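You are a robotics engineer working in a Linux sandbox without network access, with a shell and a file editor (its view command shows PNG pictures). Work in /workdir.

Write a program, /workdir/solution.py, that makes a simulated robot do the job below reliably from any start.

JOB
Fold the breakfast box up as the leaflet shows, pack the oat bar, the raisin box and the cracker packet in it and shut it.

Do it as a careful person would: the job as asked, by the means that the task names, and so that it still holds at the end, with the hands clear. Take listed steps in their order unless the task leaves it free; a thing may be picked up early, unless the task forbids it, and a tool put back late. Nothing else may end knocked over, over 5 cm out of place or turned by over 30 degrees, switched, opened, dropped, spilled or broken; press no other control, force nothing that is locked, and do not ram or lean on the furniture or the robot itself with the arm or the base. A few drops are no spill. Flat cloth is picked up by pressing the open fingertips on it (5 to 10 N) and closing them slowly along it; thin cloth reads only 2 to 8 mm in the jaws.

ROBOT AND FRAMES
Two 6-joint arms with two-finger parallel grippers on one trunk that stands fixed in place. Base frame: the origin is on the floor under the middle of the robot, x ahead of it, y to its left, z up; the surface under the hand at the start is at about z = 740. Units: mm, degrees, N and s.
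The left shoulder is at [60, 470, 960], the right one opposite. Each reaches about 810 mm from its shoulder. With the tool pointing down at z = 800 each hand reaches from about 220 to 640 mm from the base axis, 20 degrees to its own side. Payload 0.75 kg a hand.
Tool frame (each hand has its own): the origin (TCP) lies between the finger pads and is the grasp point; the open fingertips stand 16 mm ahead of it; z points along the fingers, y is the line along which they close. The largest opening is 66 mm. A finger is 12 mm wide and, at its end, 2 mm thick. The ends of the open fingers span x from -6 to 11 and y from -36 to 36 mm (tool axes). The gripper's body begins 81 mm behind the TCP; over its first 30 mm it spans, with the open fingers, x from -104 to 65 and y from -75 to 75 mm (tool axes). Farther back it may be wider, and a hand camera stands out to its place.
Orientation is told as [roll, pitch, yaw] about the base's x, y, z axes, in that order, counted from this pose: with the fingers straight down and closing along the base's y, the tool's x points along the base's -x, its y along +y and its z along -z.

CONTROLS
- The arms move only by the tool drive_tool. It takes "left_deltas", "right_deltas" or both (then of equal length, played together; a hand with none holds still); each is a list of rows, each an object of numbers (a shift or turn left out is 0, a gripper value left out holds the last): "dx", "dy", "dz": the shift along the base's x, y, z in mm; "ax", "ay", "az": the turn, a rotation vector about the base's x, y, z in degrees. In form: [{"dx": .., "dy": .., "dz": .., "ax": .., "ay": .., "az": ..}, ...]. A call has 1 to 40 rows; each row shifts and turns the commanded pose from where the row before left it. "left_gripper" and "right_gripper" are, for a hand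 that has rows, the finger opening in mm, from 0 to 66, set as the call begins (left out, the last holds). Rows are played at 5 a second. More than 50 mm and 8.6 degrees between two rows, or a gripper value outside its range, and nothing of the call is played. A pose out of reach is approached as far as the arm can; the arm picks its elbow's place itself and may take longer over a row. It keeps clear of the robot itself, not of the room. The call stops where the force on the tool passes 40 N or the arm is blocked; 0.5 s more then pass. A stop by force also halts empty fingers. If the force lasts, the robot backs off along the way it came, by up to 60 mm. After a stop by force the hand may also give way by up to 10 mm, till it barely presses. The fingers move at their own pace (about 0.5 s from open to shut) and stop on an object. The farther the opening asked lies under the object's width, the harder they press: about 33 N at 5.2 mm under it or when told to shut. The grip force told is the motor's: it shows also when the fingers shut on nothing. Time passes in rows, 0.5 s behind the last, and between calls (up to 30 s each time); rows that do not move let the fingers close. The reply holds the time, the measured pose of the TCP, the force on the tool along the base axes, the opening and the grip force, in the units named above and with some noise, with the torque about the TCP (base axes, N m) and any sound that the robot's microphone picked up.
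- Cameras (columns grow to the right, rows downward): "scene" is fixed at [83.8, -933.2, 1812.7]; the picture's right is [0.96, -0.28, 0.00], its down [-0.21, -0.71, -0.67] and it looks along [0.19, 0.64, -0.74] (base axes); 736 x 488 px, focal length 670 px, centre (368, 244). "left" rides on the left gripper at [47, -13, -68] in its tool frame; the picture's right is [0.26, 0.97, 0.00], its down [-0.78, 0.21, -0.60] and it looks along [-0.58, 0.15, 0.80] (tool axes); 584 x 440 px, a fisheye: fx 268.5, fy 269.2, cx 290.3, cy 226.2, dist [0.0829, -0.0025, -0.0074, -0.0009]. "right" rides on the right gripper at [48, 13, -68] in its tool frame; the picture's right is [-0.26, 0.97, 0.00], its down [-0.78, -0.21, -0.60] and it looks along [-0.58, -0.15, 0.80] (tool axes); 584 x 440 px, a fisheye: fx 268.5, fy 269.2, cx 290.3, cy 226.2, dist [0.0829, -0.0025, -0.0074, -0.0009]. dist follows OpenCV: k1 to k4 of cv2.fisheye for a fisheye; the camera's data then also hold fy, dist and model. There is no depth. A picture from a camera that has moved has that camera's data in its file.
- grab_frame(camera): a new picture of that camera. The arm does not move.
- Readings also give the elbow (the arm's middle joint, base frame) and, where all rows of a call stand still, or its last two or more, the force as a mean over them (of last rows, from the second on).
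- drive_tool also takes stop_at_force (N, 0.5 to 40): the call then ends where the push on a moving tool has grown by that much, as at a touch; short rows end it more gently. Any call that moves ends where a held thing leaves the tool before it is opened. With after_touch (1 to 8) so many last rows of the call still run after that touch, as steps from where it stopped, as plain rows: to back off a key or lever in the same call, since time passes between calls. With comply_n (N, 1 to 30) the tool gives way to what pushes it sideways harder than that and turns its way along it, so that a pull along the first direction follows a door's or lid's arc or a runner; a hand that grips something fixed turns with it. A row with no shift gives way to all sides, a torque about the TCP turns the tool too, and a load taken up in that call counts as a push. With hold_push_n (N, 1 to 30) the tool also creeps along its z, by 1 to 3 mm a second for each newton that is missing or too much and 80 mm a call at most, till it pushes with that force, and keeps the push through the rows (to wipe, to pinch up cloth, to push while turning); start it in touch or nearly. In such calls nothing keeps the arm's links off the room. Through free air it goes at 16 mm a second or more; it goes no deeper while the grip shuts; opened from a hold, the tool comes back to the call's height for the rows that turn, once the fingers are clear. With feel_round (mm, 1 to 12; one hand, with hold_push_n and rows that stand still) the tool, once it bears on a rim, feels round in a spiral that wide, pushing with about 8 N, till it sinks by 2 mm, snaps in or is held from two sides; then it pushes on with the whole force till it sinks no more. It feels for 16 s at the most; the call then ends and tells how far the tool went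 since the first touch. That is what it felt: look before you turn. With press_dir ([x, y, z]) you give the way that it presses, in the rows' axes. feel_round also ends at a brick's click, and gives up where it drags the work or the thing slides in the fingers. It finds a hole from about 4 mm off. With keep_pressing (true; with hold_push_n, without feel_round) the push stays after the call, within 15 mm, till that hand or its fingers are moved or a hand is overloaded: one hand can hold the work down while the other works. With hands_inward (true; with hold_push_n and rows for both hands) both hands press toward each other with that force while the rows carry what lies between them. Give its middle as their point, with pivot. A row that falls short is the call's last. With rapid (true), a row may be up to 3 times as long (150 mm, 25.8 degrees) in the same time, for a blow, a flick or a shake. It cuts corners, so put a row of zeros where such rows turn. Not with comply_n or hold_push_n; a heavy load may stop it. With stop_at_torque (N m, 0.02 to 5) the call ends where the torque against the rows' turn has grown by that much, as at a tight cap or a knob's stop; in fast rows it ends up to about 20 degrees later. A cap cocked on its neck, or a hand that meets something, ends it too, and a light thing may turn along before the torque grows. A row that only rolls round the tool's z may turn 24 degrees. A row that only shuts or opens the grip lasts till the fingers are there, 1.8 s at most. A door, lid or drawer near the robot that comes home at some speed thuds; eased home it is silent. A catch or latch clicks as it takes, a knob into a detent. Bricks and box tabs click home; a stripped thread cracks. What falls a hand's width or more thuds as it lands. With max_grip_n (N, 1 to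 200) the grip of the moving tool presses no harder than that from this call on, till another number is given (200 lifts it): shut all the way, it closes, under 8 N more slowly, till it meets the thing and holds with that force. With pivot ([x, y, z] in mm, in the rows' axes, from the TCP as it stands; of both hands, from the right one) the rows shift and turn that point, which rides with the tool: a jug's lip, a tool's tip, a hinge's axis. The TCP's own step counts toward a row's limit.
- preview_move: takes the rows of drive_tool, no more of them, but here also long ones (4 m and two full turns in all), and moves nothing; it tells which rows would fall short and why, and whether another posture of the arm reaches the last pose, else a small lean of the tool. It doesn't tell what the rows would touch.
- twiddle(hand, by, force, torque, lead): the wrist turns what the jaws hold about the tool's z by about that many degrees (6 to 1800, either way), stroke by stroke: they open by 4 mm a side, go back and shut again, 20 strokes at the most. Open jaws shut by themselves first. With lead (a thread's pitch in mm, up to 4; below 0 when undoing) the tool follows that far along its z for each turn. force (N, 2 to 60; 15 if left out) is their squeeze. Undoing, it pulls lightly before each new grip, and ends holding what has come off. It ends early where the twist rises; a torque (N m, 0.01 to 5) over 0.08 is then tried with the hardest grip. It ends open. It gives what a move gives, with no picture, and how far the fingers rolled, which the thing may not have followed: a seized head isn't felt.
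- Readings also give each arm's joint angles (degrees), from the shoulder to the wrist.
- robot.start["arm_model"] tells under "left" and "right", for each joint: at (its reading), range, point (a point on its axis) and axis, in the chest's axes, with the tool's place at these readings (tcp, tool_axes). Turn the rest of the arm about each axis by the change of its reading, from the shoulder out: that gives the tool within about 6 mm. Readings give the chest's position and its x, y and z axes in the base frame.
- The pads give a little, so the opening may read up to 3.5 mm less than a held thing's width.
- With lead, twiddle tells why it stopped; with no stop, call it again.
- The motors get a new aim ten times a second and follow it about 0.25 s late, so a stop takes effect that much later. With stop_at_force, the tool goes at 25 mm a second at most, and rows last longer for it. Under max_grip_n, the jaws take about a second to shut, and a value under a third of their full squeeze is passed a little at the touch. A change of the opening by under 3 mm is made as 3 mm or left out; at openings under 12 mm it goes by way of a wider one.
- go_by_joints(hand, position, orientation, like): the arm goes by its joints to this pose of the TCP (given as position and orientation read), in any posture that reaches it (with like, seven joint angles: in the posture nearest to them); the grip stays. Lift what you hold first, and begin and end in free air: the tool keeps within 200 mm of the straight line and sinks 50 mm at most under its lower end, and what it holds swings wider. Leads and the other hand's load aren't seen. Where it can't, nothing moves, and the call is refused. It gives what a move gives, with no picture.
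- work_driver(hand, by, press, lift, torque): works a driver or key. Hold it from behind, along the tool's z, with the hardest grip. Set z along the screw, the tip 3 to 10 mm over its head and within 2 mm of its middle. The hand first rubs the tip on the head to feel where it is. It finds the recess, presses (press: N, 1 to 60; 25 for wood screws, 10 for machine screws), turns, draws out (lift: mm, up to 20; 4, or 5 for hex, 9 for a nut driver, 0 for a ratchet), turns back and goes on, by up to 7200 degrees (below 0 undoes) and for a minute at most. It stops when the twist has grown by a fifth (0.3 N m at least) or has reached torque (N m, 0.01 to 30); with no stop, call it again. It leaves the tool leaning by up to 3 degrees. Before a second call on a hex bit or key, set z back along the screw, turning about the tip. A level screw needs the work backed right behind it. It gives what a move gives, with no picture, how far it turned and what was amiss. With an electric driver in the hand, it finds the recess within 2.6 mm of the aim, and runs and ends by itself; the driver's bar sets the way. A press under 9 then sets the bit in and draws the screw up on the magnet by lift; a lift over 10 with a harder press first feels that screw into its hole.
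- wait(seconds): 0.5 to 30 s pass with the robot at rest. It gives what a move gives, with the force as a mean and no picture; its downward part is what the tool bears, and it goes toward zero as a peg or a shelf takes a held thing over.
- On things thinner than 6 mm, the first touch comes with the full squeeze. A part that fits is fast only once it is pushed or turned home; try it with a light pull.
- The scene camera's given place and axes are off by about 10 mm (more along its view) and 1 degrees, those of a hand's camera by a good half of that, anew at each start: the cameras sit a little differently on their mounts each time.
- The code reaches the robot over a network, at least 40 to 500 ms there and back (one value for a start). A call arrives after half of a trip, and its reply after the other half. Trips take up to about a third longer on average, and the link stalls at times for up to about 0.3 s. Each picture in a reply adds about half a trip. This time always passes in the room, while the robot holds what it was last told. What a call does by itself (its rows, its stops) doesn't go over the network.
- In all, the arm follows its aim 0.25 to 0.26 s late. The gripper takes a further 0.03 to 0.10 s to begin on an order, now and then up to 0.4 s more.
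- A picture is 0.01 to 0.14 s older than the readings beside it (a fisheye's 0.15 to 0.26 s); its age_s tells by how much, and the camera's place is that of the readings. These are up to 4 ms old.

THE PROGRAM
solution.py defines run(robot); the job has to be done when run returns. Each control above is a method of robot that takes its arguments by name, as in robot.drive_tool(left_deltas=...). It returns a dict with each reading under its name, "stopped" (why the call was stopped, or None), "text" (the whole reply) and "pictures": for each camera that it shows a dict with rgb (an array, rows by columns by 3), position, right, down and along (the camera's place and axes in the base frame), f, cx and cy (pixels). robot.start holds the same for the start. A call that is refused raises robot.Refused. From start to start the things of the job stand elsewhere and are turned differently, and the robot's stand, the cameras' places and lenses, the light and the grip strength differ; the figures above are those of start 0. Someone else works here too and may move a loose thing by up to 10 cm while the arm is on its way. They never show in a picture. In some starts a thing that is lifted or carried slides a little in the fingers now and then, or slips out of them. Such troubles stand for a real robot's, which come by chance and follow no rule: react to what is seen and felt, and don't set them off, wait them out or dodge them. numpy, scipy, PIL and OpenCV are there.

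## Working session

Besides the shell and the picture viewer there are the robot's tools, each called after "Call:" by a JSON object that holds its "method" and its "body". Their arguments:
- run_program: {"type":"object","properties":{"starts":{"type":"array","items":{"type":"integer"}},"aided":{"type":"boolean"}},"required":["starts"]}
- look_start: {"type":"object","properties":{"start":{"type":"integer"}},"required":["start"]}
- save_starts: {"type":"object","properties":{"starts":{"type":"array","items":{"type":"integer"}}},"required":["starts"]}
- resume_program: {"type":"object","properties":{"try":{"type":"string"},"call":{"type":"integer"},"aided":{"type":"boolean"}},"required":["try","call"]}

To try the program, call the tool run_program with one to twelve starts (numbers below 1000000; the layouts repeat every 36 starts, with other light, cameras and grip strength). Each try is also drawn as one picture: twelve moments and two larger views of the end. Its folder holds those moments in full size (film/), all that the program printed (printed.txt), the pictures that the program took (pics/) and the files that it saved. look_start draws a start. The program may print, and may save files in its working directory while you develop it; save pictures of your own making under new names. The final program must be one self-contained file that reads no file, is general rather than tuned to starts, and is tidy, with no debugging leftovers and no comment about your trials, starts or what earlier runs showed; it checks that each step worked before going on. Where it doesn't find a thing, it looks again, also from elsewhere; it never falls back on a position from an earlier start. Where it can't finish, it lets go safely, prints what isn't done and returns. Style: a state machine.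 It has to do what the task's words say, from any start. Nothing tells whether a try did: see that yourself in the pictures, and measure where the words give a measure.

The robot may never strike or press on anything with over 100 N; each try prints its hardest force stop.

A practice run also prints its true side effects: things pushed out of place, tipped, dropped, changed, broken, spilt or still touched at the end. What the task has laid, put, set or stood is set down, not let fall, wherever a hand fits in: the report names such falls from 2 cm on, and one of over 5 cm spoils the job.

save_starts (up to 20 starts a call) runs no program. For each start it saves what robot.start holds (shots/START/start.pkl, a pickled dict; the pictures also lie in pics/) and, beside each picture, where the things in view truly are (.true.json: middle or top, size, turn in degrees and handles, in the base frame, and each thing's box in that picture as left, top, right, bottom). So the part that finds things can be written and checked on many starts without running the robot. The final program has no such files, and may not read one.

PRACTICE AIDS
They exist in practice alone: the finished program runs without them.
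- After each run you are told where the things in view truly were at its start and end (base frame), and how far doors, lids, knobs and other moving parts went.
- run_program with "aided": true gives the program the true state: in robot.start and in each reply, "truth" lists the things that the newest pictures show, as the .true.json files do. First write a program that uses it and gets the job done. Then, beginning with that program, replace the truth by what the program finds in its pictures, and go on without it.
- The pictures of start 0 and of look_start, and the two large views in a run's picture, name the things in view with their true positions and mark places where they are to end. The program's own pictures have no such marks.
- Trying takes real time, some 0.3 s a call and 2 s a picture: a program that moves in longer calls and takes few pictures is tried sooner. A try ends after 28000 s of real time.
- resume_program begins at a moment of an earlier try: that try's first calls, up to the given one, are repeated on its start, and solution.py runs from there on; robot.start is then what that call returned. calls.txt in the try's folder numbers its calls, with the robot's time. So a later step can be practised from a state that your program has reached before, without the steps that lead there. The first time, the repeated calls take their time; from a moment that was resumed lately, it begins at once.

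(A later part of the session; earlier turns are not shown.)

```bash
cat > 6_job.py <<'E'
# ---------------------------------------------------------------- the job

# Places of the box (x, y, yaw) at which the hands reach its parts.
SIDE_PLACE = {"near": (400, -55, 0), "far": (376, -52, 0)}
FRONT_PLACE = (382, -45, 0)
LID_PLACE = (386, 150, 0)
PLACE_TOLERANCE = (10, 14, 4)
WORK_AREAS = [rectangle((395, -200, 0), 340, 670), rectangle((388, 50, 0), 276, 500)]
WALL = 48.3
LID_FLAP = 39.6

# Views (x, y, height, heading, lean, aside) from which the box and the packets are sought.
BOX_VIEWS = [{"left": (350, 230, 230, -90, 15), "right": (330, -190, 260, 0, 0)},
             {"left": (300, 90, 190, -45, 15), "right": (380, -350, 180, 90, 12)},
             {"left": (420, 110, 170, -120, 20), "right": (300, -270, 170, 40, 15)},
             {"left": (330, 60, 210, 0, 0, -22), "right": (400, -330, 220, -20, -10, 10)}]
PACKET_VIEWS = [(330, 230, 270, 0, -5), (430, 330, 240, -90, -5), (400, 150, 230, -20, 10), (330, 380, 220, 0, -15),
                (420, 60, 200, -90, 15, -15)]
# Views of the blank at its first place that make the estimate of the arms sharp.
GAUGING_VIEWS = [{"left": (370, 120, 110, 0, 10, -15), "right": (380, -330, 130, 90, 30)},
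                 {"left": (420, 150, 120, -90, 35), "right": (340, -240, 120, 0, 15, 10)},
                 {"left": (390, 110, 130, 90, -25), "right": (420, -260, 150, 90, -5, -15)},
                 {"left": (350, 130, 120, -30, -15), "right": (390, -230, 130, -90, -25)},
                 {"left": (400, 140, 140, -90, 5, 20), "right": (350, -260, 110, 60, 10, 20)}]

STEPS = {"find_box": "finding the box", "make_room": "moving the packets aside", "lay_out": "laying the blank out",
         "side_walls": "the side walls", "ears": "the ears", "front_wall": "the front wall",
         "move_tray": "moving the tray", "back_wall": "the back wall", "wings": "the lid's wings",
         "tuck": "the lid's flap", "pack": "packing", "shut": "shutting the lid"}


class Job(Rig):
    """The state machine. Each state returns the name of the next one."""

    def __init__(self, robot):
        super().__init__(robot)
        self.state, self.attempts = "find_box", Counter()
        self.doubts, self.packets, self.gauged = {}, {}, False

    def run(self):
        try:
            while self.state != "done":
                self.step()
            print("The box is folded, packed and shut.")
        except GiveUp as reason:
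            self.let_go()
            left = list(STEPS.values())[list(STEPS).index(self.state):]
            print(f"Gave up ({reason}). Not done: {', '.join(left)}.")

    def step(self):
        try:
            self.state = getattr(self, self.state)()
        except (Setback, self.robot.Refused) as reason:
            self.attempt("setbacks at " + STEPS[self.state], 8)
            print(f"Setback at {STEPS[self.state]}: {reason}")
            self.let_go()

    def attempt(self, name, limit):
        """Count a try; returns how many went before it."""
        self.attempts[name] += 1
        if self.attempts[name] > limit:
            raise GiveUp(f"{name}: {limit} tries")
        return self.attempts[name] - 1

    def let_go(self):
        """Open the fingers a little, and draw the hands back and up."""
        self.goal = {hand: self.at(hand) for hand in HANDS}
        self.fresh = False
        for hand in HANDS:
            back = self.goal[hand] @ pose(position=-40 * Z)
            clear = raised(back, max(0, TABLE + self.headroom() - apply(back, TIP)[2]))
            try:
                self.jaws(hand, min(OPEN, self.arms[hand].width + 14))
                self.go({hand: [back, clear]}, push={hand: NO_PUSH}, step=20)
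            except (Setback, self.robot.Refused):
                self.goal[hand] = self.at(hand)

    # -------------------------------------------------------------- looking

    def angle(self, crease):
        return self.world.angles()[crease]

    def headroom(self):
        """A height at which the fingertips pass over the box."""
        return max(110, box_outline(self.world.angles())[:, 2].max() + 45)

    def expect(self, doubts):
        """Note that the hands are about to change these creases: (expected, least, most) for each."""
        self.doubts.update(doubts)
        self.fresh = False

    def lookouts(self, turn):
        """Poses from which the hands see the whole box; each turn gives other ones."""
        rear = -430 if self.state in ("wings", "tuck") else -190
        height, aside = max(200, self.headroom()), (0, -50, 40)[turn % 3]
        box = self.world.box()
        return {"left": box @ slanted((aside, 190, height), -20, X),
                "right": box @ slanted((aside, rear, height), 20, -X)}

    def survey(self):
        """Measure the box's place and the creases in doubt, unless nothing has been touched since the last time."""
        for turn in range(4):
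            if self.fresh:
                return
            self.travel(self.lookouts(turn), self.headroom(), grip=dict.fromkeys(HANDS, OPEN))
            pictures = [self.picture(hand) for hand in HANDS]
            self.world.loosen(10, 3)
            for name, angle in self.world.angles().items():
                if abs(angle) > 0.5:
                    self.world.set_crease(name, angle, 3.0)
            if turn:
                self.world.loosen(60, 15)
                self.world.x[World.BOX] = self.world.search(pictures, self.world.place(), (100, 100, 20))
            if self.world.observe(pictures, self.doubts):
                self.doubts, self.fresh = {}, True
        if not self.fresh:
            raise Setback("the box is not made out")

    def glance(self, hand):
        """Make sure, from close by, that the box is still where it was."""
        pictures = [self.picture(hand)]
        place, before = self.world.sketch(pictures, {}), self.world.place()
        coverage, outline = self.world.coverage(pictures), box_outline(self.world.angles())
        if np.abs((place - before) / (1, 1, 0.25)).max() > 12 and \
                coverage(place, outline) - coverage(before, outline) > 600:
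            raise Setback("the box has been moved")

    def seek_packet(self, name):
        """Find a packet that lies on the table, first where it was last seen; returns its place."""
        views = [facing(*view) for view in PACKET_VIEWS]
        if name in self.packets:
            views.insert(0, self.view_of(self.packets.pop(name)))
        for view in views:
            self.travel({"left": view}, self.headroom(), grip={"left": OPEN})
            self.note_packets(self.picture("left"))
            if name in self.packets:
                return self.packets[name]
        raise Setback(f"the {name} is not found")

    def view_of(self, place):
        """A pose from which the left camera looks down on a place."""
        away = np.subtract(place[:2], shoulder("left")[:2])
        reach = np.linalg.norm(away)
        spot = shoulder("left")[:2] + unit(away) * min(reach, 540)
        return facing(max(spot[0], 290), spot[1], max(130, self.headroom()), bearing(away),
                      np.interp(reach, (450, 680), (-8, 15)))

    def note_packets(self, picture):
        """Note the place of each packet that the picture shows well; returns their names."""
        fits = {name: find_packet(picture, self.world.camera(picture), packet) for name, packet in PACKETS.items()}
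        seen = {name: fit[0] for name, fit in fits.items() if fit and fit[1] > 0.85 and fit[0][1] > -150}
        self.packets.update(seen)
        return list(seen)

    def footprint(self, name, margin, place=None):
        packet = PACKETS[name]
        return rectangle(self.packets[name] if place is None else place,
                         packet.length + 2 * margin, packet.width + 2 * margin)

    def box_footprint(self, place=None):
        box = self.world.box() if place is None else on_table(*place)
        return apply(box, box_outline(self.world.angles()))[:, :2]

    # -------------------------------------------------------------- the states

    def find_box(self):
        self.attempt("finding the box", 3)
        sightings = Counter()
        for views in BOX_VIEWS:
            self.travel({hand: facing(*view) for hand, view in views.items()}, 150, grip=dict.fromkeys(HANDS, OPEN))
            for hand in reversed(HANDS):
                pictures = [self.picture(hand)]
                if not sightings:
                    self.world.x[World.BOX] = self.world.search(pictures, np.array([390, -125, 0]), (100, 160, 28))
                if self.world.observe(pictures):
                    sightings[hand] += 1
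        return "make_room" if min(sightings[hand] for hand in HANDS) >= 2 else "find_box"

    def make_room(self):
        return "make_room" if self.shift_a_packet() else "lay_out"

    def lay_out(self):
        self.survey_blank()
        if not self.lies_at(SIDE_PLACE["near"]):
            self.attempt("laying the blank out", 6)
            self.drag_blank(SIDE_PLACE["near"])
            return "lay_out"
        for views in GAUGING_VIEWS:
            self.travel({hand: facing(*view) for hand, view in views.items()}, 110)
            for hand in HANDS:
                self.world.observe([self.picture(hand)])
        self.fresh = False
        return "side_walls"

    def side_walls(self):
        self.survey()
        for end in ENDS:
            if self.angle(end + " side") < 80:
                self.attempt(end + " side wall", 10)
                if not self.lies_at(SIDE_PLACE[end]):
                    self.move_box(SIDE_PLACE[end])
                else:
                    self.fold_side(end)
                return "side_walls"
        return "ears"

    def ears(self):
        self.survey()
        for hand, pair in (("right", "back"), ("left", "front")):
            ends = [end for end in ENDS if self.angle(f"{end} {pair} ear") < 65]
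            if ends:
                self.attempt(pair + " ears", 6)
                if not self.lies_at(FRONT_PLACE):
                    self.move_box(FRONT_PLACE)
                else:
                    self.fold_ears(hand, pair, ends)
                return "ears"
        return "front_wall"

    def front_wall(self):
        self.survey()
        front, top, inner = (self.angle(name) for name in ("front", "top", "inner"))
        if front > 80:
            return "move_tray"
        self.attempt("front wall", 14)
        if not self.lies_at(FRONT_PLACE):
            self.move_box(FRONT_PLACE)
        elif front < 10 and 2 * front + top + inner < 5:
            self.expect({"inner": (9, 0, 30)})
            self.nip("left", "inner", 0, 45.3, inside=11, lean=12)
        elif top + inner < 35:
            self.break_wall_top()
        else:
            self.lock_front()
        return "front_wall"

    def move_tray(self):
        self.survey()
        if self.lies_at(LID_PLACE):
            return "back_wall"
        self.attempt("moving the tray", 8)
        if not self.shift_a_packet():
            self.move_box(LID_PLACE)
        return "move_tray"

    def back_wall(self):
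        self.survey()
        if self.attempts["raised back wall"] and self.angle("back") > 14:
            return "wings"
        self.attempt("back wall", 8)
        if not self.lies_at(LID_PLACE):
            self.move_box(LID_PLACE)
        elif self.angle("back") + self.angle("lid") < 7:
            self.break_back_wall()
        else:
            self.raise_back_wall()
            self.attempts["raised back wall"] += 1
        return "back_wall"

    def wings(self):
        self.survey()
        for end in ENDS:
            if self.angle(end + " wing") < 82:
                self.attempt(end + " wing", 7)
                if not self.lies_at(LID_PLACE):
                    self.move_box(LID_PLACE)
                else:
                    self.fold_wing(end)
                return "wings"
        return "tuck"

    def tuck(self):
        self.survey()
        if self.angle("tuck") > 48:
            return "pack"
        self.attempt("the lid's flap", 6)
        if not self.lies_at(LID_PLACE):
            self.move_box(LID_PLACE)
        else:
            self.fold_tuck()
        return "tuck"

    def pack(self):
        self.survey()
        for name in PACKETS:
            if not self.is_packed(name):
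                self.attempt("packing the " + name, 6)
                self.seek_packet(name)
                if not self.is_packed(name):
                    berth = self.world.box() @ pose(rot(Z, PACKETS[name].berth[2]), (*PACKETS[name].berth[:2], CARD))
                    self.move_packet(name, berth)
                return "pack"
        return "shut"

    def shut(self):
        self.survey()
        if self.angle("back") > 78 and self.angle("back") + self.angle("lid") > 174:
            return "done"
        self.attempt("shutting the lid", 6)
        if not self.lies_at(LID_PLACE, slack=1.5) and self.angle("back") + self.angle("lid") < 60:
            self.move_box(LID_PLACE)
        else:
            self.shut_lid()
        return "shut"

    # -------------------------------------------------------------- moving the box

    def lies_at(self, place, slack=1.0):
        return (np.abs(self.world.place() - place) < slack * np.array(PLACE_TOLERANCE)).all()

    def survey_blank(self):
        """Measure the flat blank's place, wherever on the table it lies."""
        self.travel({hand: facing(*view) for hand, view in BOX_VIEWS[1].items()}, 110)
        pictures = [self.picture(hand) for hand in HANDS]
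        self.world.loosen(10, 3)
        if not self.world.observe(pictures):
            self.world.loosen(60, 15)
            self.world.x[World.BOX] = self.world.search(pictures, self.world.place(), (100, 100, 20))
            if not self.world.observe(pictures):
                raise Setback("the box is not made out")

    def pressing_pose(self, hand, points, width):
        """A function of a point and a height: the fingertips press there, leaning as far as reach needs."""
        def tool(point, height, lean):
            away = bearing(np.mean(points, 0) - shoulder(hand)[:2])
            return seated(facing(*point, 0, away if lean else 0, lean), width, height)

        for lean in (0, 15, 25, 33, 41, 48):
            if self.margin(hand, [tool(point, height, lean) for point in points for height in (0, 110)]) > 8:
                return lambda point, height: tool(point, height, lean)
        raise Setback(f"the {hand} hand cannot reach its goal")

    def drag_blank(self, target):
        start = self.world.place()
        across = np.clip(380 - apply(self.world.box(), (0, -230, 0))[0], -60, 60)
        spots = {"left": (0, 170, 0), "right": (across, -230, 0)}
        poses = {hand: self.pressing_pose(hand, [apply(on_table(*place), spot)[:2] for place in (start, target)], 10)
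                 for hand, spot in spots.items()}

        def tool_at(place, height):
            return {hand: poses[hand](apply(on_table(*place), spots[hand])[:2], CARD + height) for hand in HANDS}

        self.expect({})
        self.travel(tool_at(start, 40), 110, grip=dict.fromkeys(HANDS, 10))
        self.glance("left")
        self.drag(tool_at, start, target, 7)
        self.world.x[World.BOX] = target

    def side_grip(self, box, tilt=0.0, height=25):
        """The left hand's pose astride the near side wall, with the tray tilted about its back edge."""
        return box @ turn_about((0, -101.6, CARD / 2), X, tilt) @ slanted((-96.5, 30, height), -35, -X)

    def take_side_wall(self):
        self.travel({"left": self.side_grip(self.world.box(), height=75)}, self.headroom(), grip={"left": 34})
        self.glance("left")
        self.glide({"left": self.side_grip(self.world.box())}, step=20)
        self.jaws("left", 0)

    def leave_side_wall(self, box):
        self.jaws("left", 34)
        self.go({"left": self.side_grip(box, height=90)})

    def move_box(self, target):
        """Slide the box by its near side wall if that stands, and else under the fingertips."""
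        if self.angle("near side") < 70:
            return self.drag_blank(target)
        self.expect({})
        self.take_side_wall()
        self.go({"left": self.side_grip(on_table(*target))}, step=15, turn=3, rest=1)
        self.world.x[World.BOX] = target
        self.leave_side_wall(self.world.box())

    # -------------------------------------------------------------- moving the packets

    def in_the_way(self, name, place=None):
        areas = WORK_AREAS + [np.vstack([self.box_footprint(), self.box_footprint(SIDE_PLACE["near"])])]
        return any(overlap(self.footprint(name, 0, place), area) for area in areas)

    def crowded(self, name, outline):
        return any(overlap(outline, self.footprint(other, 0)) for other in self.packets if other != name)

    def is_packed(self, name):
        if name not in self.packets:
            return False
        corners = np.column_stack([self.footprint(name, 0), np.full(4, TABLE)])
        return np.abs(apply(inverse(self.world.box()), corners)[:, :2]).max() < 86

    def shift_a_packet(self):
        """Move one packet out of the room that the box needs; False if none is left in it."""
        if not self.packets or self.state == "move_tray":
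            self.packets = {}
            for name in PACKETS:
                if name not in self.packets:
                    self.seek_packet(name)
        blocking = [name for name in PACKETS if name not in self.packets or self.in_the_way(name)]
        if not blocking:
            return False
        name = min(blocking, key=lambda n: np.linalg.norm(self.packets.get(n, shoulder("left"))[:2] - shoulder("left")[:2]))
        self.attempt("moving the " + name, 8)
        self.seek_packet(name)
        if self.in_the_way(name):
            self.move_packet(name, on_table(*self.free_spot(name)))
        return True

    def free_spot(self, name):
        """A place on the table, out of the way, where the packet is easy to grasp again."""
        spots = [(x, y, yaw) for x in range(600, 340, -10) for y in range(350, 180, -10) for yaw in (0, 90)]
        for margin in (24, 14):
            for spot in sorted(spots, key=lambda spot: spot[0] - 2 * spot[1]):
                outline = self.footprint(name, 0, spot)
                if outline[:, 0].min() > 315 and outline[:, 1].max() < 372 and not self.in_the_way(name, spot) \
                        and np.linalg.norm(spot[:2] - shoulder("left")[:2]) < 570 \
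                        and not self.crowded(name, self.footprint(name, margin, spot)):
                    return spot
        raise GiveUp(f"no free place for the {name}")

    def plan_grasp(self, name, destination):
        """The left hand's poses for taking the packet and for setting it down; None if it cannot be taken."""
        plans = []
        for lean in (0, 10, -10, 20, -20):
            for closing in (Y, -Y):
                grasp = frame((0, 0, 0), (sin(lean), 0, -cos(lean)), closing) @ pose(position=10 * Z)
                grasp = raised(seated(raised(grasp, TABLE), 0, 4), -TABLE)
                for turn in (0, 180):
                    take, leave = on_table(*self.packets[name]) @ grasp, destination @ pose(rot(Z, turn)) @ grasp
                    margin = self.margin("left", [take, raised(take, 110), leave, raised(leave, 110)])
                    if margin > 5:
                        swing = abs(self.joints("left", take) - self.joints("left", leave))[5]
                        plans.append((abs(lean) / 4 + swing / 60 - min(margin, 15), take, leave))
        refused = []
        for _, take, leave in sorted(plans, key=lambda plan: plan[0]):
            if not any(np.allclose(take, other) for other in refused):
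                nearer = pose(position=(-10, 0, -6)) @ take
                if self.clear_of_robot("left", self.route("left", raised(take, 50), 110)[::4] + [nearer]):
                    return take, leave
                refused.append(take)
        return None

    def nudge_packet(self, name):
        """Draw a packet that cannot be grasped where it lies toward the middle of the left hand's reach."""
        start = self.packets[name]
        ends = [start + (far * cos(way), far * sin(way), 0) for far in (40, 70, 100, 130) for way in range(0, 360, 15)]

        def cost(end):
            swept = np.vstack([self.footprint(name, 5, start), self.footprint(name, 8, end)])
            blocked = self.crowded(name, swept) + overlap(self.footprint(name, 0, end), self.box_footprint())
            too_far = max(0, np.linalg.norm(end[:2] - shoulder("left")[:2]) - 550)
            return 500 * blocked + 3 * too_far + 3 * max(0, 295 - end[0]) + 3 * max(0, end[1] - max(340, start[1])) \
                + np.linalg.norm(end - start)

        end = min(ends, key=cost)
        tool = self.pressing_pose("left", [start[:2], end[:2]], 14)

        def tool_at(place, height):
            return {"left": tool(place[:2], PACKETS[name].height + height)}

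        self.travel(tool_at(start, 30), self.headroom(), grip={"left": 14})
        self.drag(tool_at, start, end, 4)
        self.packets[name] = end

    def move_packet(self, name, destination):
        packet, start = PACKETS[name], self.packets[name]
        plan = self.plan_grasp(name, destination)
        if plan is None:
            return self.nudge_packet(name)
        take, leave = plan
        self.travel({"left": raised(take, 60)}, self.headroom(), grip={"left": packet.width + 18})
        if name not in self.note_packets(self.picture("left")):
            raise Setback(f"the {name} has been moved")
        shift = self.packets[name] - start
        if np.linalg.norm(shift[:2]) > 15 or abs(wrap(shift[2], 180)) > 12:
            return
        take = on_table(*start + (*shift[:2], wrap(shift[2], 180))) @ inverse(on_table(*start)) @ take
        self.glide({"left": raised(take, 26)}, step=20)
        self.go({"left": take}, step=12, rest=1)
        self.jaws("left", 0, force=10)
        if abs(self.arms["left"].width - packet.width + 1) > 5:
            raise Setback(f"the {name} is not in the fingers")
        height = 66 if self.state == "pack" else 32
        self.travel({"left": raised(leave, 14)}, height)
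        held = self.arms["left"].width > packet.width - 8
        if held:
            self.go({"left": leave}, step=7, rest=1)
        self.jaws("left", min(OPEN, packet.width + 10))
        self.go({"left": raised(leave, 70)}, step=25)
        self.packets[name] = np.r_[destination[:2, 3], bearing(destination[:2, 0])]
        self.seek_packet(name)

    # -------------------------------------------------------------- folding

    def holding_pose(self, hand, spot, height, lean, width, closing):
        return seated(self.world.box() @ slanted((*spot, 0), SIDE[hand] * lean, closing), width, height)

    def hold_down(self, hand, spot, lean, width, closing):
        """Press the box's floor on the table with both fingertips."""
        def tool(height):
            return {hand: self.holding_pose(hand, spot, height, lean, width, closing)}

        self.travel(tool(70), self.headroom(), grip={hand: width})
        self.glance(hand)
        self.glide(tool(12), step=20)
        self.go(tool(CARD), push={hand: -13 * Z}, step=6)

    def let_up(self, hand):
        self.go({hand: raised(self.goal[hand], 80)}, push={hand: NO_PUSH}, step=25)

    def flap_frame(self, hand, name, station, lean):
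        """The frame on a flap's crease, the hand's closing sense in it and its lean along the crease."""
        edge = self.world.box() @ crease_frame(name, station)
        sense = -np.sign(edge[0, 0]) if hand == "right" else 1.0
        aside = Y * np.tan(np.radians(lean)) * np.sign(edge[:3, 1] @ (edge[:3, 3] - shoulder(hand)))
        return edge, sense, aside

    def nip(self, hand, name, station, length, inside=8, roll=36, lean=0):
        """Start a flat flap: one fingertip stands behind its crease, the other takes its edge up as the hand rolls."""
        edge, sense, aside = self.flap_frame(hand, name, station, lean)
        width = min(OPEN, length + inside + 7)
        level = -np.degrees(2.6 / width)

        def tool(height, angle, opening):
            return edge @ frame((-inside, 0, height + 5 * sin(lean)), aside + (sin(angle), 0, -cos(angle)),
                                sense * np.array([cos(angle), 0, sin(angle)]), -sense * opening / 2)

        self.travel({hand: tool(28, level, width)}, self.headroom(), grip={hand: width})
        self.glance(hand)
        self.glide({hand: tool(10, level, width)}, step=8)
        self.go({hand: tool(CARD, level, width)}, push={hand: -8 * Z}, step=5)
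        self.go({hand: [tool(CARD, level, width - 2), tool(CARD, level, width - 5)]},
                push={hand: -15 * Z}, grip={hand: width - 4})
        self.press(hand, 20)
        self.jaws(hand, length - 8, force=18)
        width = self.arms[hand].width
        self.go({hand: tool(CARD, roll, width - 2)}, turn=7.5)
        self.go({hand: [tool(12, roll, width), tool(45, roll - 10, width)]},
                grip={hand: self.arms[hand].width + 3}, push={hand: NO_PUSH}, step=25)

    def swing(self, hand, tool, normal, stages):
        """Push a flap round its crease in stages, each time as hard as it takes."""
        force = 7.0
        for low, high in zip(stages, stages[1:]):
            self.go({hand: [tool(angle) for angle in np.linspace(low, high, int((high - low) / 10) + 2)[1:]]},
                    push={hand: force * normal(high)}, step=10)
            self.insist(hand)
            force = np.clip(self.arms[hand].push @ normal(high), 4, 16)

    def sweep(self, name, station, length, top, lean):
        """Fold a started flap far over with the outer finger of the right hand, so that it springs back upright."""
        edge, sense, aside = self.flap_frame("right", name, station, lean)

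        def finger(out, height):
            return edge @ frame((out, 0, height + 1), aside + (-sin(5), 0, -cos(5)), sense * X, sense * 30)

        def tool(angle):
            if angle <= 90:
                return finger((length - 2) * cos(angle) + 1.5 * sin(angle), max(1, (length - 6) * sin(angle) - 6))
            return finger((length - 9) * cos(angle) + 1.5 * sin(angle), 1.5 + (length - 9) * sin(angle) - 1.5 * cos(angle))

        def normal(angle):
            return edge[:3, :3] @ ((-sin(angle), 0, cos(angle)) if angle > 90 else -X)

        start = self.angle(name)
        self.travel({"right": finger(length + 10, length + 15)}, 70, grip={"right": 60})
        self.glide({"right": finger(length + 8, 12)}, step=15)
        self.go({"right": finger(length + 5, 1)}, step=6)
        self.swing("right", tool, normal, [start] + [a for a in (35, 65, 95, 120, 140, 158) if start < a < top - 5] + [top])
        back = [tool(angle) for angle in np.linspace(top, 90, 5)] + [finger(10, length - 8), finger(25, length + 25)]
        self.go({"right": back}, push={"right": NO_PUSH}, step=20)

    def fold_side(self, end):
        name, s = end + " side", ENDS[end]
        station = {"near": -40, "far": -78}[end]
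        if self.angle(name) < 5:
            self.expect({name: (12, 0, 36)})
            return self.nip("right", name, station, WALL)
        self.expect({name: (87, 0, 105), end + " front ear": (-38, -60, 30), end + " back ear": (-38, -60, 30)})
        self.hold_down("left", {"near": (40, -10), "far": (-40, -45)}[end], 30, 40, X)
        self.sweep(name, station, WALL, 172, 13)
        self.let_up("left")

    def fold_ears(self, hand, pair, ends):
        """Turn ears in with a finger and pinch each against its side wall, so that it springs back square."""
        box, s = self.world.box(), -SIDE[hand]
        self.expect({f"{end} {pair} ear": (87, -45, 120) for end in ends})
        self.hold_down(OTHER[hand], (0, -45 * s), 10, 60, X * s)
        for end in ends:
            def tool(out, along, opening, height=22):
                return box @ slanted((ENDS[end] * (out + opening / 2), s * along, height), -22 * s, -X * s)

            def arc(angle, opening, height=22):
                out = 96.5 - 36 * sin(angle) + 12 * max(0, cos(angle)) + 6 * (angle < -60)
                return tool(out, 98.2 + 36 * cos(angle) + 6 * sin(max(angle, 0)), opening, height)

            self.travel({hand: arc(-65, 0, 75)}, 75, grip={hand: 0})
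            self.glide({hand: arc(-65, 0)}, step=25)
            self.go({hand: [arc(angle, 0) for angle in np.linspace(-50, 0, 4)]}, step=15)
            self.go({hand: [arc(40, 54)] * 2 + [arc(angle, 54) for angle in np.linspace(55, 135, 7)]},
                    grip={hand: 54}, step=15)
            self.go({hand: tool(81, 60, 14)}, grip={hand: 14}, rest=3, step=15)
            self.go({hand: [tool(27, 60, OPEN)] * 3 + [tool(36, 60, OPEN), tool(36, 70, OPEN, 75)]},
                    grip={hand: OPEN}, step=15)
        self.let_up(OTHER[hand])

    def at_front(self, along, height, lean, finger=0.0):
        """The left hand's pose on the box's middle line, closing across the front wall and leaning toward the back."""
        return self.world.box() @ slanted((0, along, height), -lean, Y, finger)

    def in_box(self, along, up):
        """A force that lies in the box's middle plane."""
        return self.world.box()[:3, :3] @ (0, along, up)

    def break_wall_top(self):
        """Raise the front wall, pinch it at its upper crease and bend the wall's top over."""
        def wedge(along, height, lean=40):
            return self.at_front(along, height, lean, 20)

        def pinch(angle, lean):
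            return self.at_front(101.6 + 48.1 * cos(angle) - sin(lean), 1.5 + 48.1 * sin(angle) - cos(lean), lean)

        self.expect({"front": (29, 0, 60), "top": (42, 0, 81)})
        self.hold_down("right", (0, -45), 20, 50, X)
        self.travel({"left": wedge(212, 40)}, self.headroom(), grip={"left": 40})
        self.glide({"left": wedge(210, 12)}, step=15)
        self.go({"left": wedge(204, 1.5)}, step=6)
        self.go({"left": [wedge(196, 2), wedge(186, 6), wedge(170, 12), wedge(153, 19)]},
                push={"left": self.in_box(-4, 1)}, step=8)
        self.go({"left": [wedge(101.6 + 50 * cos(angle), 1.5 + 50 * sin(angle), lean)
                          for angle, lean in ((30, 38), (45, 32), (60, 22), (78, 10))]},
                push={"left": self.in_box(-3, 0)}, step=10)
        self.go({"left": pinch(80, 10)}, grip={"left": 12}, push={"left": NO_PUSH}, rest=2)
        self.jaws("left", 0)
        self.go({"left": [pinch(70, 8), pinch(55, 2)]}, push={"left": self.in_box(2, -5)}, step=10)
        self.go({"left": [pinch(40, -8), pinch(25, -17), pinch(10, -25)]}, step=10)
        self.go({"left": [pinch(25, -15), pinch(38, -15)]}, push={"left": NO_PUSH}, step=10)
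        self.go({"left": pinch(38, -15)}, grip={"left": 39}, rest=2)
        self.go({"left": [self.at_front(128, 85, -15), self.at_front(128, 110, 0)]})
        self.let_up("right")

    def lock_front(self):
        """Roll the inner wall over the ears, pinch the double wall and press its tabs into their slots."""
        def rear_finger(along, height, lean, opening=39):
            return self.at_front(along, height, lean, -opening / 2)

        self.expect({"front": (90, 21, 99), "top": (82, 22, 100), "inner": (98, 2, 110)})
        self.hold_down("right", (0, -45), 22, 50, X)
        self.travel({"left": rear_finger(160, 105, 15)}, self.headroom(), grip={"left": 39})
        self.glide({"left": rear_finger(160, 60, 38)})
        self.go({"left": [rear_finger(along, height, 38) for along, height in ((140, 64), (118, 68), (95, 67), (75, 61))]},
                push={"left": self.in_box(-3, -2)}, step=12)
        self.go({"left": [rear_finger(66, 47, 22), rear_finger(66, 30, 5)]}, push={"left": -6 * Z}, step=6)
        self.go({"left": [rear_finger(70, 18, -7.5), rear_finger(74, 9, -15)]}, push={"left": self.in_box(1, -4)}, step=6)
        self.go({"left": self.goal["left"] @ pose(position=9.5 * Y)}, grip={"left": 0}, push={"left": NO_PUSH},
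                rest=4, step=10, max_grip_n=200)
        self.go({"left": rear_finger(93, 14, 0, 9)}, push={"left": -8 * Z}, rest=1)
        self.go({"left": rear_finger(93, 13, -14, 13)}, push={"left": -12 * Z}, rest=2)
        self.go({"left": self.at_front(98, 15, 0)}, grip={"left": 30}, push={"left": NO_PUSH}, rest=2)
        self.go({"left": [self.at_front(98, 22, 0), self.at_front(98, 90, 0)]}, grip={"left": 60})
        self.let_up("right")

    def rod(self, point, lean=45):
        """The right hand's pose with its shut fingers on a point, coming from behind the box."""
        return self.world.box() @ slanted(point, lean, -X)

    def on_lid(self, back, lid, out, off=4.0, lean=52):
        """The right hand's pose on the lid's outer face, so far out from its crease."""
        panel = panel_poses({"back": back, "lid": lid})[NAMES.index("lid")]
        return self.rod(apply(panel, (0, -149.7 - out, CARD / 2 - off)), lean)

    def break_back_wall(self):
        """Hold the back wall down and tilt the tray up from it; the lid then stands off the table."""
        box = self.world.box()
        self.expect({"back": (14, 0, 39), "lid": (0, -21, 21)})
        self.take_side_wall()
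        self.travel({"right": self.rod((0, -122, 40), 40)}, 110, grip={"right": 0})
        self.glide({"right": self.rod((0, -122, 17), 40)}, step=15)
        self.go({"right": self.rod((0, -122, 6), 40)}, push={"right": -14 * Z}, step=6)
        self.go({"left": [self.side_grip(box, tilt) for tilt in np.r_[np.linspace(4, 55, 15), np.linspace(55, 20, 6)]]})
        self.go({"right": self.rod((0, -160, 90), 40)}, push={"right": NO_PUSH})
        self.go({"left": [self.side_grip(box, tilt) for tilt in np.linspace(15, 0, 4)]})
        self.leave_side_wall(box)

    def raise_back_wall(self):
        def tool(angle, out=218):
            return self.on_lid(angle, 0, out, lean=np.interp(angle, (40, 90), (50, 40)))

        start = self.angle("back") + self.angle("lid")
        self.expect({"back": (23, 0, 60), "lid": (0, -21, 21)})
        self.hold_down("left", (0, 0), 20, 40, -X)
        self.travel({"right": tool(max(start - 6, 2), 262)}, self.headroom(), grip={"right": 0})
        self.glide({"right": tool(max(start - 5, 2), 222)}, step=15)
        self.go({"right": [tool(angle) for angle in np.linspace(start, 90, 16)]})
        self.go({"right": [tool(angle) for angle in np.linspace(90, 30, 10)] + [tool(20), tool(16, 272)]})
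        self.let_up("left")

    def pin_pose(self, spot, angle, off=0.0):
        """The left hand's pose on the lid, which it has brought down to this angle."""
        out = -101.6 - spot[1]
        return self.holding_pose("left", (spot[0], -101.6 - out * cos(angle)), CARD + out * sin(angle) + off, 30, 40, X)

    def lower_lid(self, spot, angle):
        start = self.angle("back") + self.angle("lid")
        self.travel({"left": self.pin_pose(spot, start, 30)}, self.headroom(), grip={"left": 40})
        self.glance("left")
        self.glide({"left": [self.pin_pose(spot, a) for a in np.linspace(start, angle, 4)]}, step=20)

    def release_lid(self, spot):
        rise = [self.pin_pose(spot, angle) for angle in (8, 16, 24)] + [self.pin_pose(spot, 24, 70)]
        self.go({"left": rise}, push={"left": NO_PUSH}, step=20)

    def watch_lid(self, doubts):
        """Measure the lid's place and flaps while it is pinned flat, with the right camera alone."""
        self.travel({"right": self.world.box() @ slanted((0, -400, 130), 12, -X)}, 80, grip={"right": OPEN})
        self.world.loosen(4, 1.5)
        if not self.world.observe([self.picture("right")], doubts, ("lid", "tuck", "near wing", "far wing")):
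            raise Setback("the lid is not made out")

    def fold_wing(self, end):
        name, spot = end + " wing", (-45 * ENDS[end], -228)
        self.expect({"back": (self.angle("back"), 0, 45), "lid": (0, -21, 21), name: (92, 0, 120)})
        self.lower_lid(spot, 4)
        self.go({"left": self.pin_pose(spot, 0)}, push={"left": -13 * Z}, step=6)
        for crease in ("back", "lid"):
            self.world.set_crease(crease, 0, 0.05)
        self.watch_lid({})
        for _ in range(4):
            if self.angle(name) < 6:
                self.nip("right", name, -262, LID_FLAP, inside=16, roll=30, lean=15)
                self.watch_lid({name: (12, 0, 36)})
        if self.angle(name) >= 6:
            self.sweep(name, -262, LID_FLAP, 172, 15)
        self.travel({"right": self.rod((0, -430, 130), 12)}, 110)
        self.release_lid(spot)

    def fold_tuck(self):
        """Bring the fingertips under the lid's flap before the lid is quite down, and push the flap up."""
        def tool(angle):
            return self.rod((0, -343.2 - 29 * cos(angle) - 4 * sin(angle), max(1.5 + 29 * sin(angle) - 3 * cos(angle), 5)))

        spot = (0, -215)
        self.expect({"back": (self.angle("back"), 0, 45), "lid": (0, -21, 21), "tuck": (62, 0, 99)})
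        self.lower_lid(spot, 10)
        self.travel({"right": self.rod((0, -425, 25))}, 100, grip={"right": 0})
        self.glide({"right": [self.rod((0, -400, 8)), self.rod((0, -372, 7))]}, step=12)
        self.go({"left": self.pin_pose(spot, 0)}, push={"left": -15 * Z}, step=6)
        self.swing("right", tool, lambda angle: self.in_box(sin(angle), cos(angle)), (20, 60, 95, 120))
        self.go({"right": [tool(angle) for angle in (100, 80, 60)] + [self.rod((0, -450, 60))]},
                push={"right": NO_PUSH}, step=20)
        self.release_lid(spot)

    def claw(self, lid, flap, out=29):
        """The left hand's pose with one fingertip on the lid and one on its flap, which points the given way."""
        crease = np.array([-102 + 193.5 * sin(lid), 49.6 + 193.5 * cos(lid)])
        offset = out * np.array([sin(flap), cos(flap)]) + 1.5 * np.array([-cos(flap), sin(flap)])
        depth = 1.5 - offset @ (-cos(lid), sin(lid))
        return self.at_front(*crease + offset, np.degrees(np.arcsin(depth / 50)) - (90 - lid), 25)

    def shut_lid(self):
        """The right hand brings the lid over; the left one bends the flap in behind the front wall and presses."""
        back, lid = self.angle("back"), self.angle("lid")
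        self.expect({"back": (88, 10, 97), "lid": (92, -10, 98), "tuck": (86, 50, 110)})
        stop = self.at_front(107, 30, 40)
        self.travel({"left": self.at_front(130, 55, 40)}, self.headroom(), grip={"left": 0})
        self.glance("left")
        self.glide({"left": stop}, step=15)
        if back + lid < 60:
            self.travel({"right": self.on_lid(back - 8, lid, 250)}, self.headroom(), grip={"right": 0})
            self.glide({"right": self.on_lid(back - 5, lid, 178)}, step=15)
            self.go({"right": [self.on_lid(angle, 0, 178) for angle in np.linspace(back + lid, 80, 10)]})
            self.go({"right": self.on_lid(82, 0, 100)}, step=25)
            back, lid = 90, 0
        else:
            self.travel({"right": self.on_lid(back, lid, 100, 40)}, self.headroom(), grip={"right": 0})
        for shares in ((0, 0.17, 0.33), (0.5, 0.66), (0.8, 0.92, 1)):
            stages = [(back + (90 - back) * min(1, 2 * share), lid + (73 - lid) * share) for share in shares]
            self.go({"right": [self.on_lid(*stage, 100, lean=54) for stage in stages]},
                    push={"right": self.in_box(3 * cos(stages[-1][1]), -3 * sin(stages[-1][1]))}, step=12)
        self.glide({"left": [self.at_front(140, 45, 30), self.at_front(150, 135, 10)]})
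        self.glide({"left": [raised(self.claw(75, 112), height) for height in (35, 15)]}, grip={"left": 50})
        self.go({"left": self.claw(75, 112)}, step=8)
        self.glide({"right": [self.on_lid(90, 73, 90, 22, 54), self.rod((0, -130, 70), 50), self.rod((0, -125, 32))]},
                   push={"right": NO_PUSH}, step=25)
        self.go({"right": self.rod((0, -106, 32))}, push={"right": self.in_box(3, 0)}, step=8)
        self.go({"left": [self.claw(75, flap) for flap in (130, 150, 165, 178)]}, push={"left": self.in_box(-5, 0)}, step=8)
        self.go({"left": self.claw(80, 178, 26)}, push={"left": self.in_box(-4, -3)}, step=8)
        self.go({"left": [self.at_front(55, 76, 5, -25), self.at_front(68, 70, 0, -25)]}, push={"left": -2 * Z}, step=8)
        self.go({"left": self.at_front(68, 50, 0, -25)}, push={"left": -12 * Z}, step=6)
        self.go({"left": self.at_front(68, 110, 0, -25), "right": self.rod((0, -140, 50))},
                push=dict.fromkeys(HANDS, NO_PUSH), step=15)
        for crease in ("back", "lid"):
            self.world.set_crease(crease, 70, 3.0)


def run(robot):
    Job(robot).run()
E
cd /workdir; cat > dev/build.sh <<'E'
#!/bin/bash
cat /workdir/dev/parts/[1-6]_*.py > /workdir/dev/final.py
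python3 -c "import sys; sys.path.insert(0,'/workdir/dev'); import final"
E
sed -i 's/self.doubts, self.packets, self.gauged = {}, {}, False/self.doubts, self.packets, self.fresh = {}, {}, False/' dev/parts/6_job.py
bash dev/build.sh; wc -l dev/final.py; df -h /workdir | tail -1; python3 -c "import pyflakes" 
```

```text
1695 dev/final.py
/dev/vda        252G  2.5G   79G   4% /Traceback (most recent call last):
  File "<string>", line 1, in <module>
    import pyflakes
ModuleNotFoundError: No module named 'pyflakes'
```

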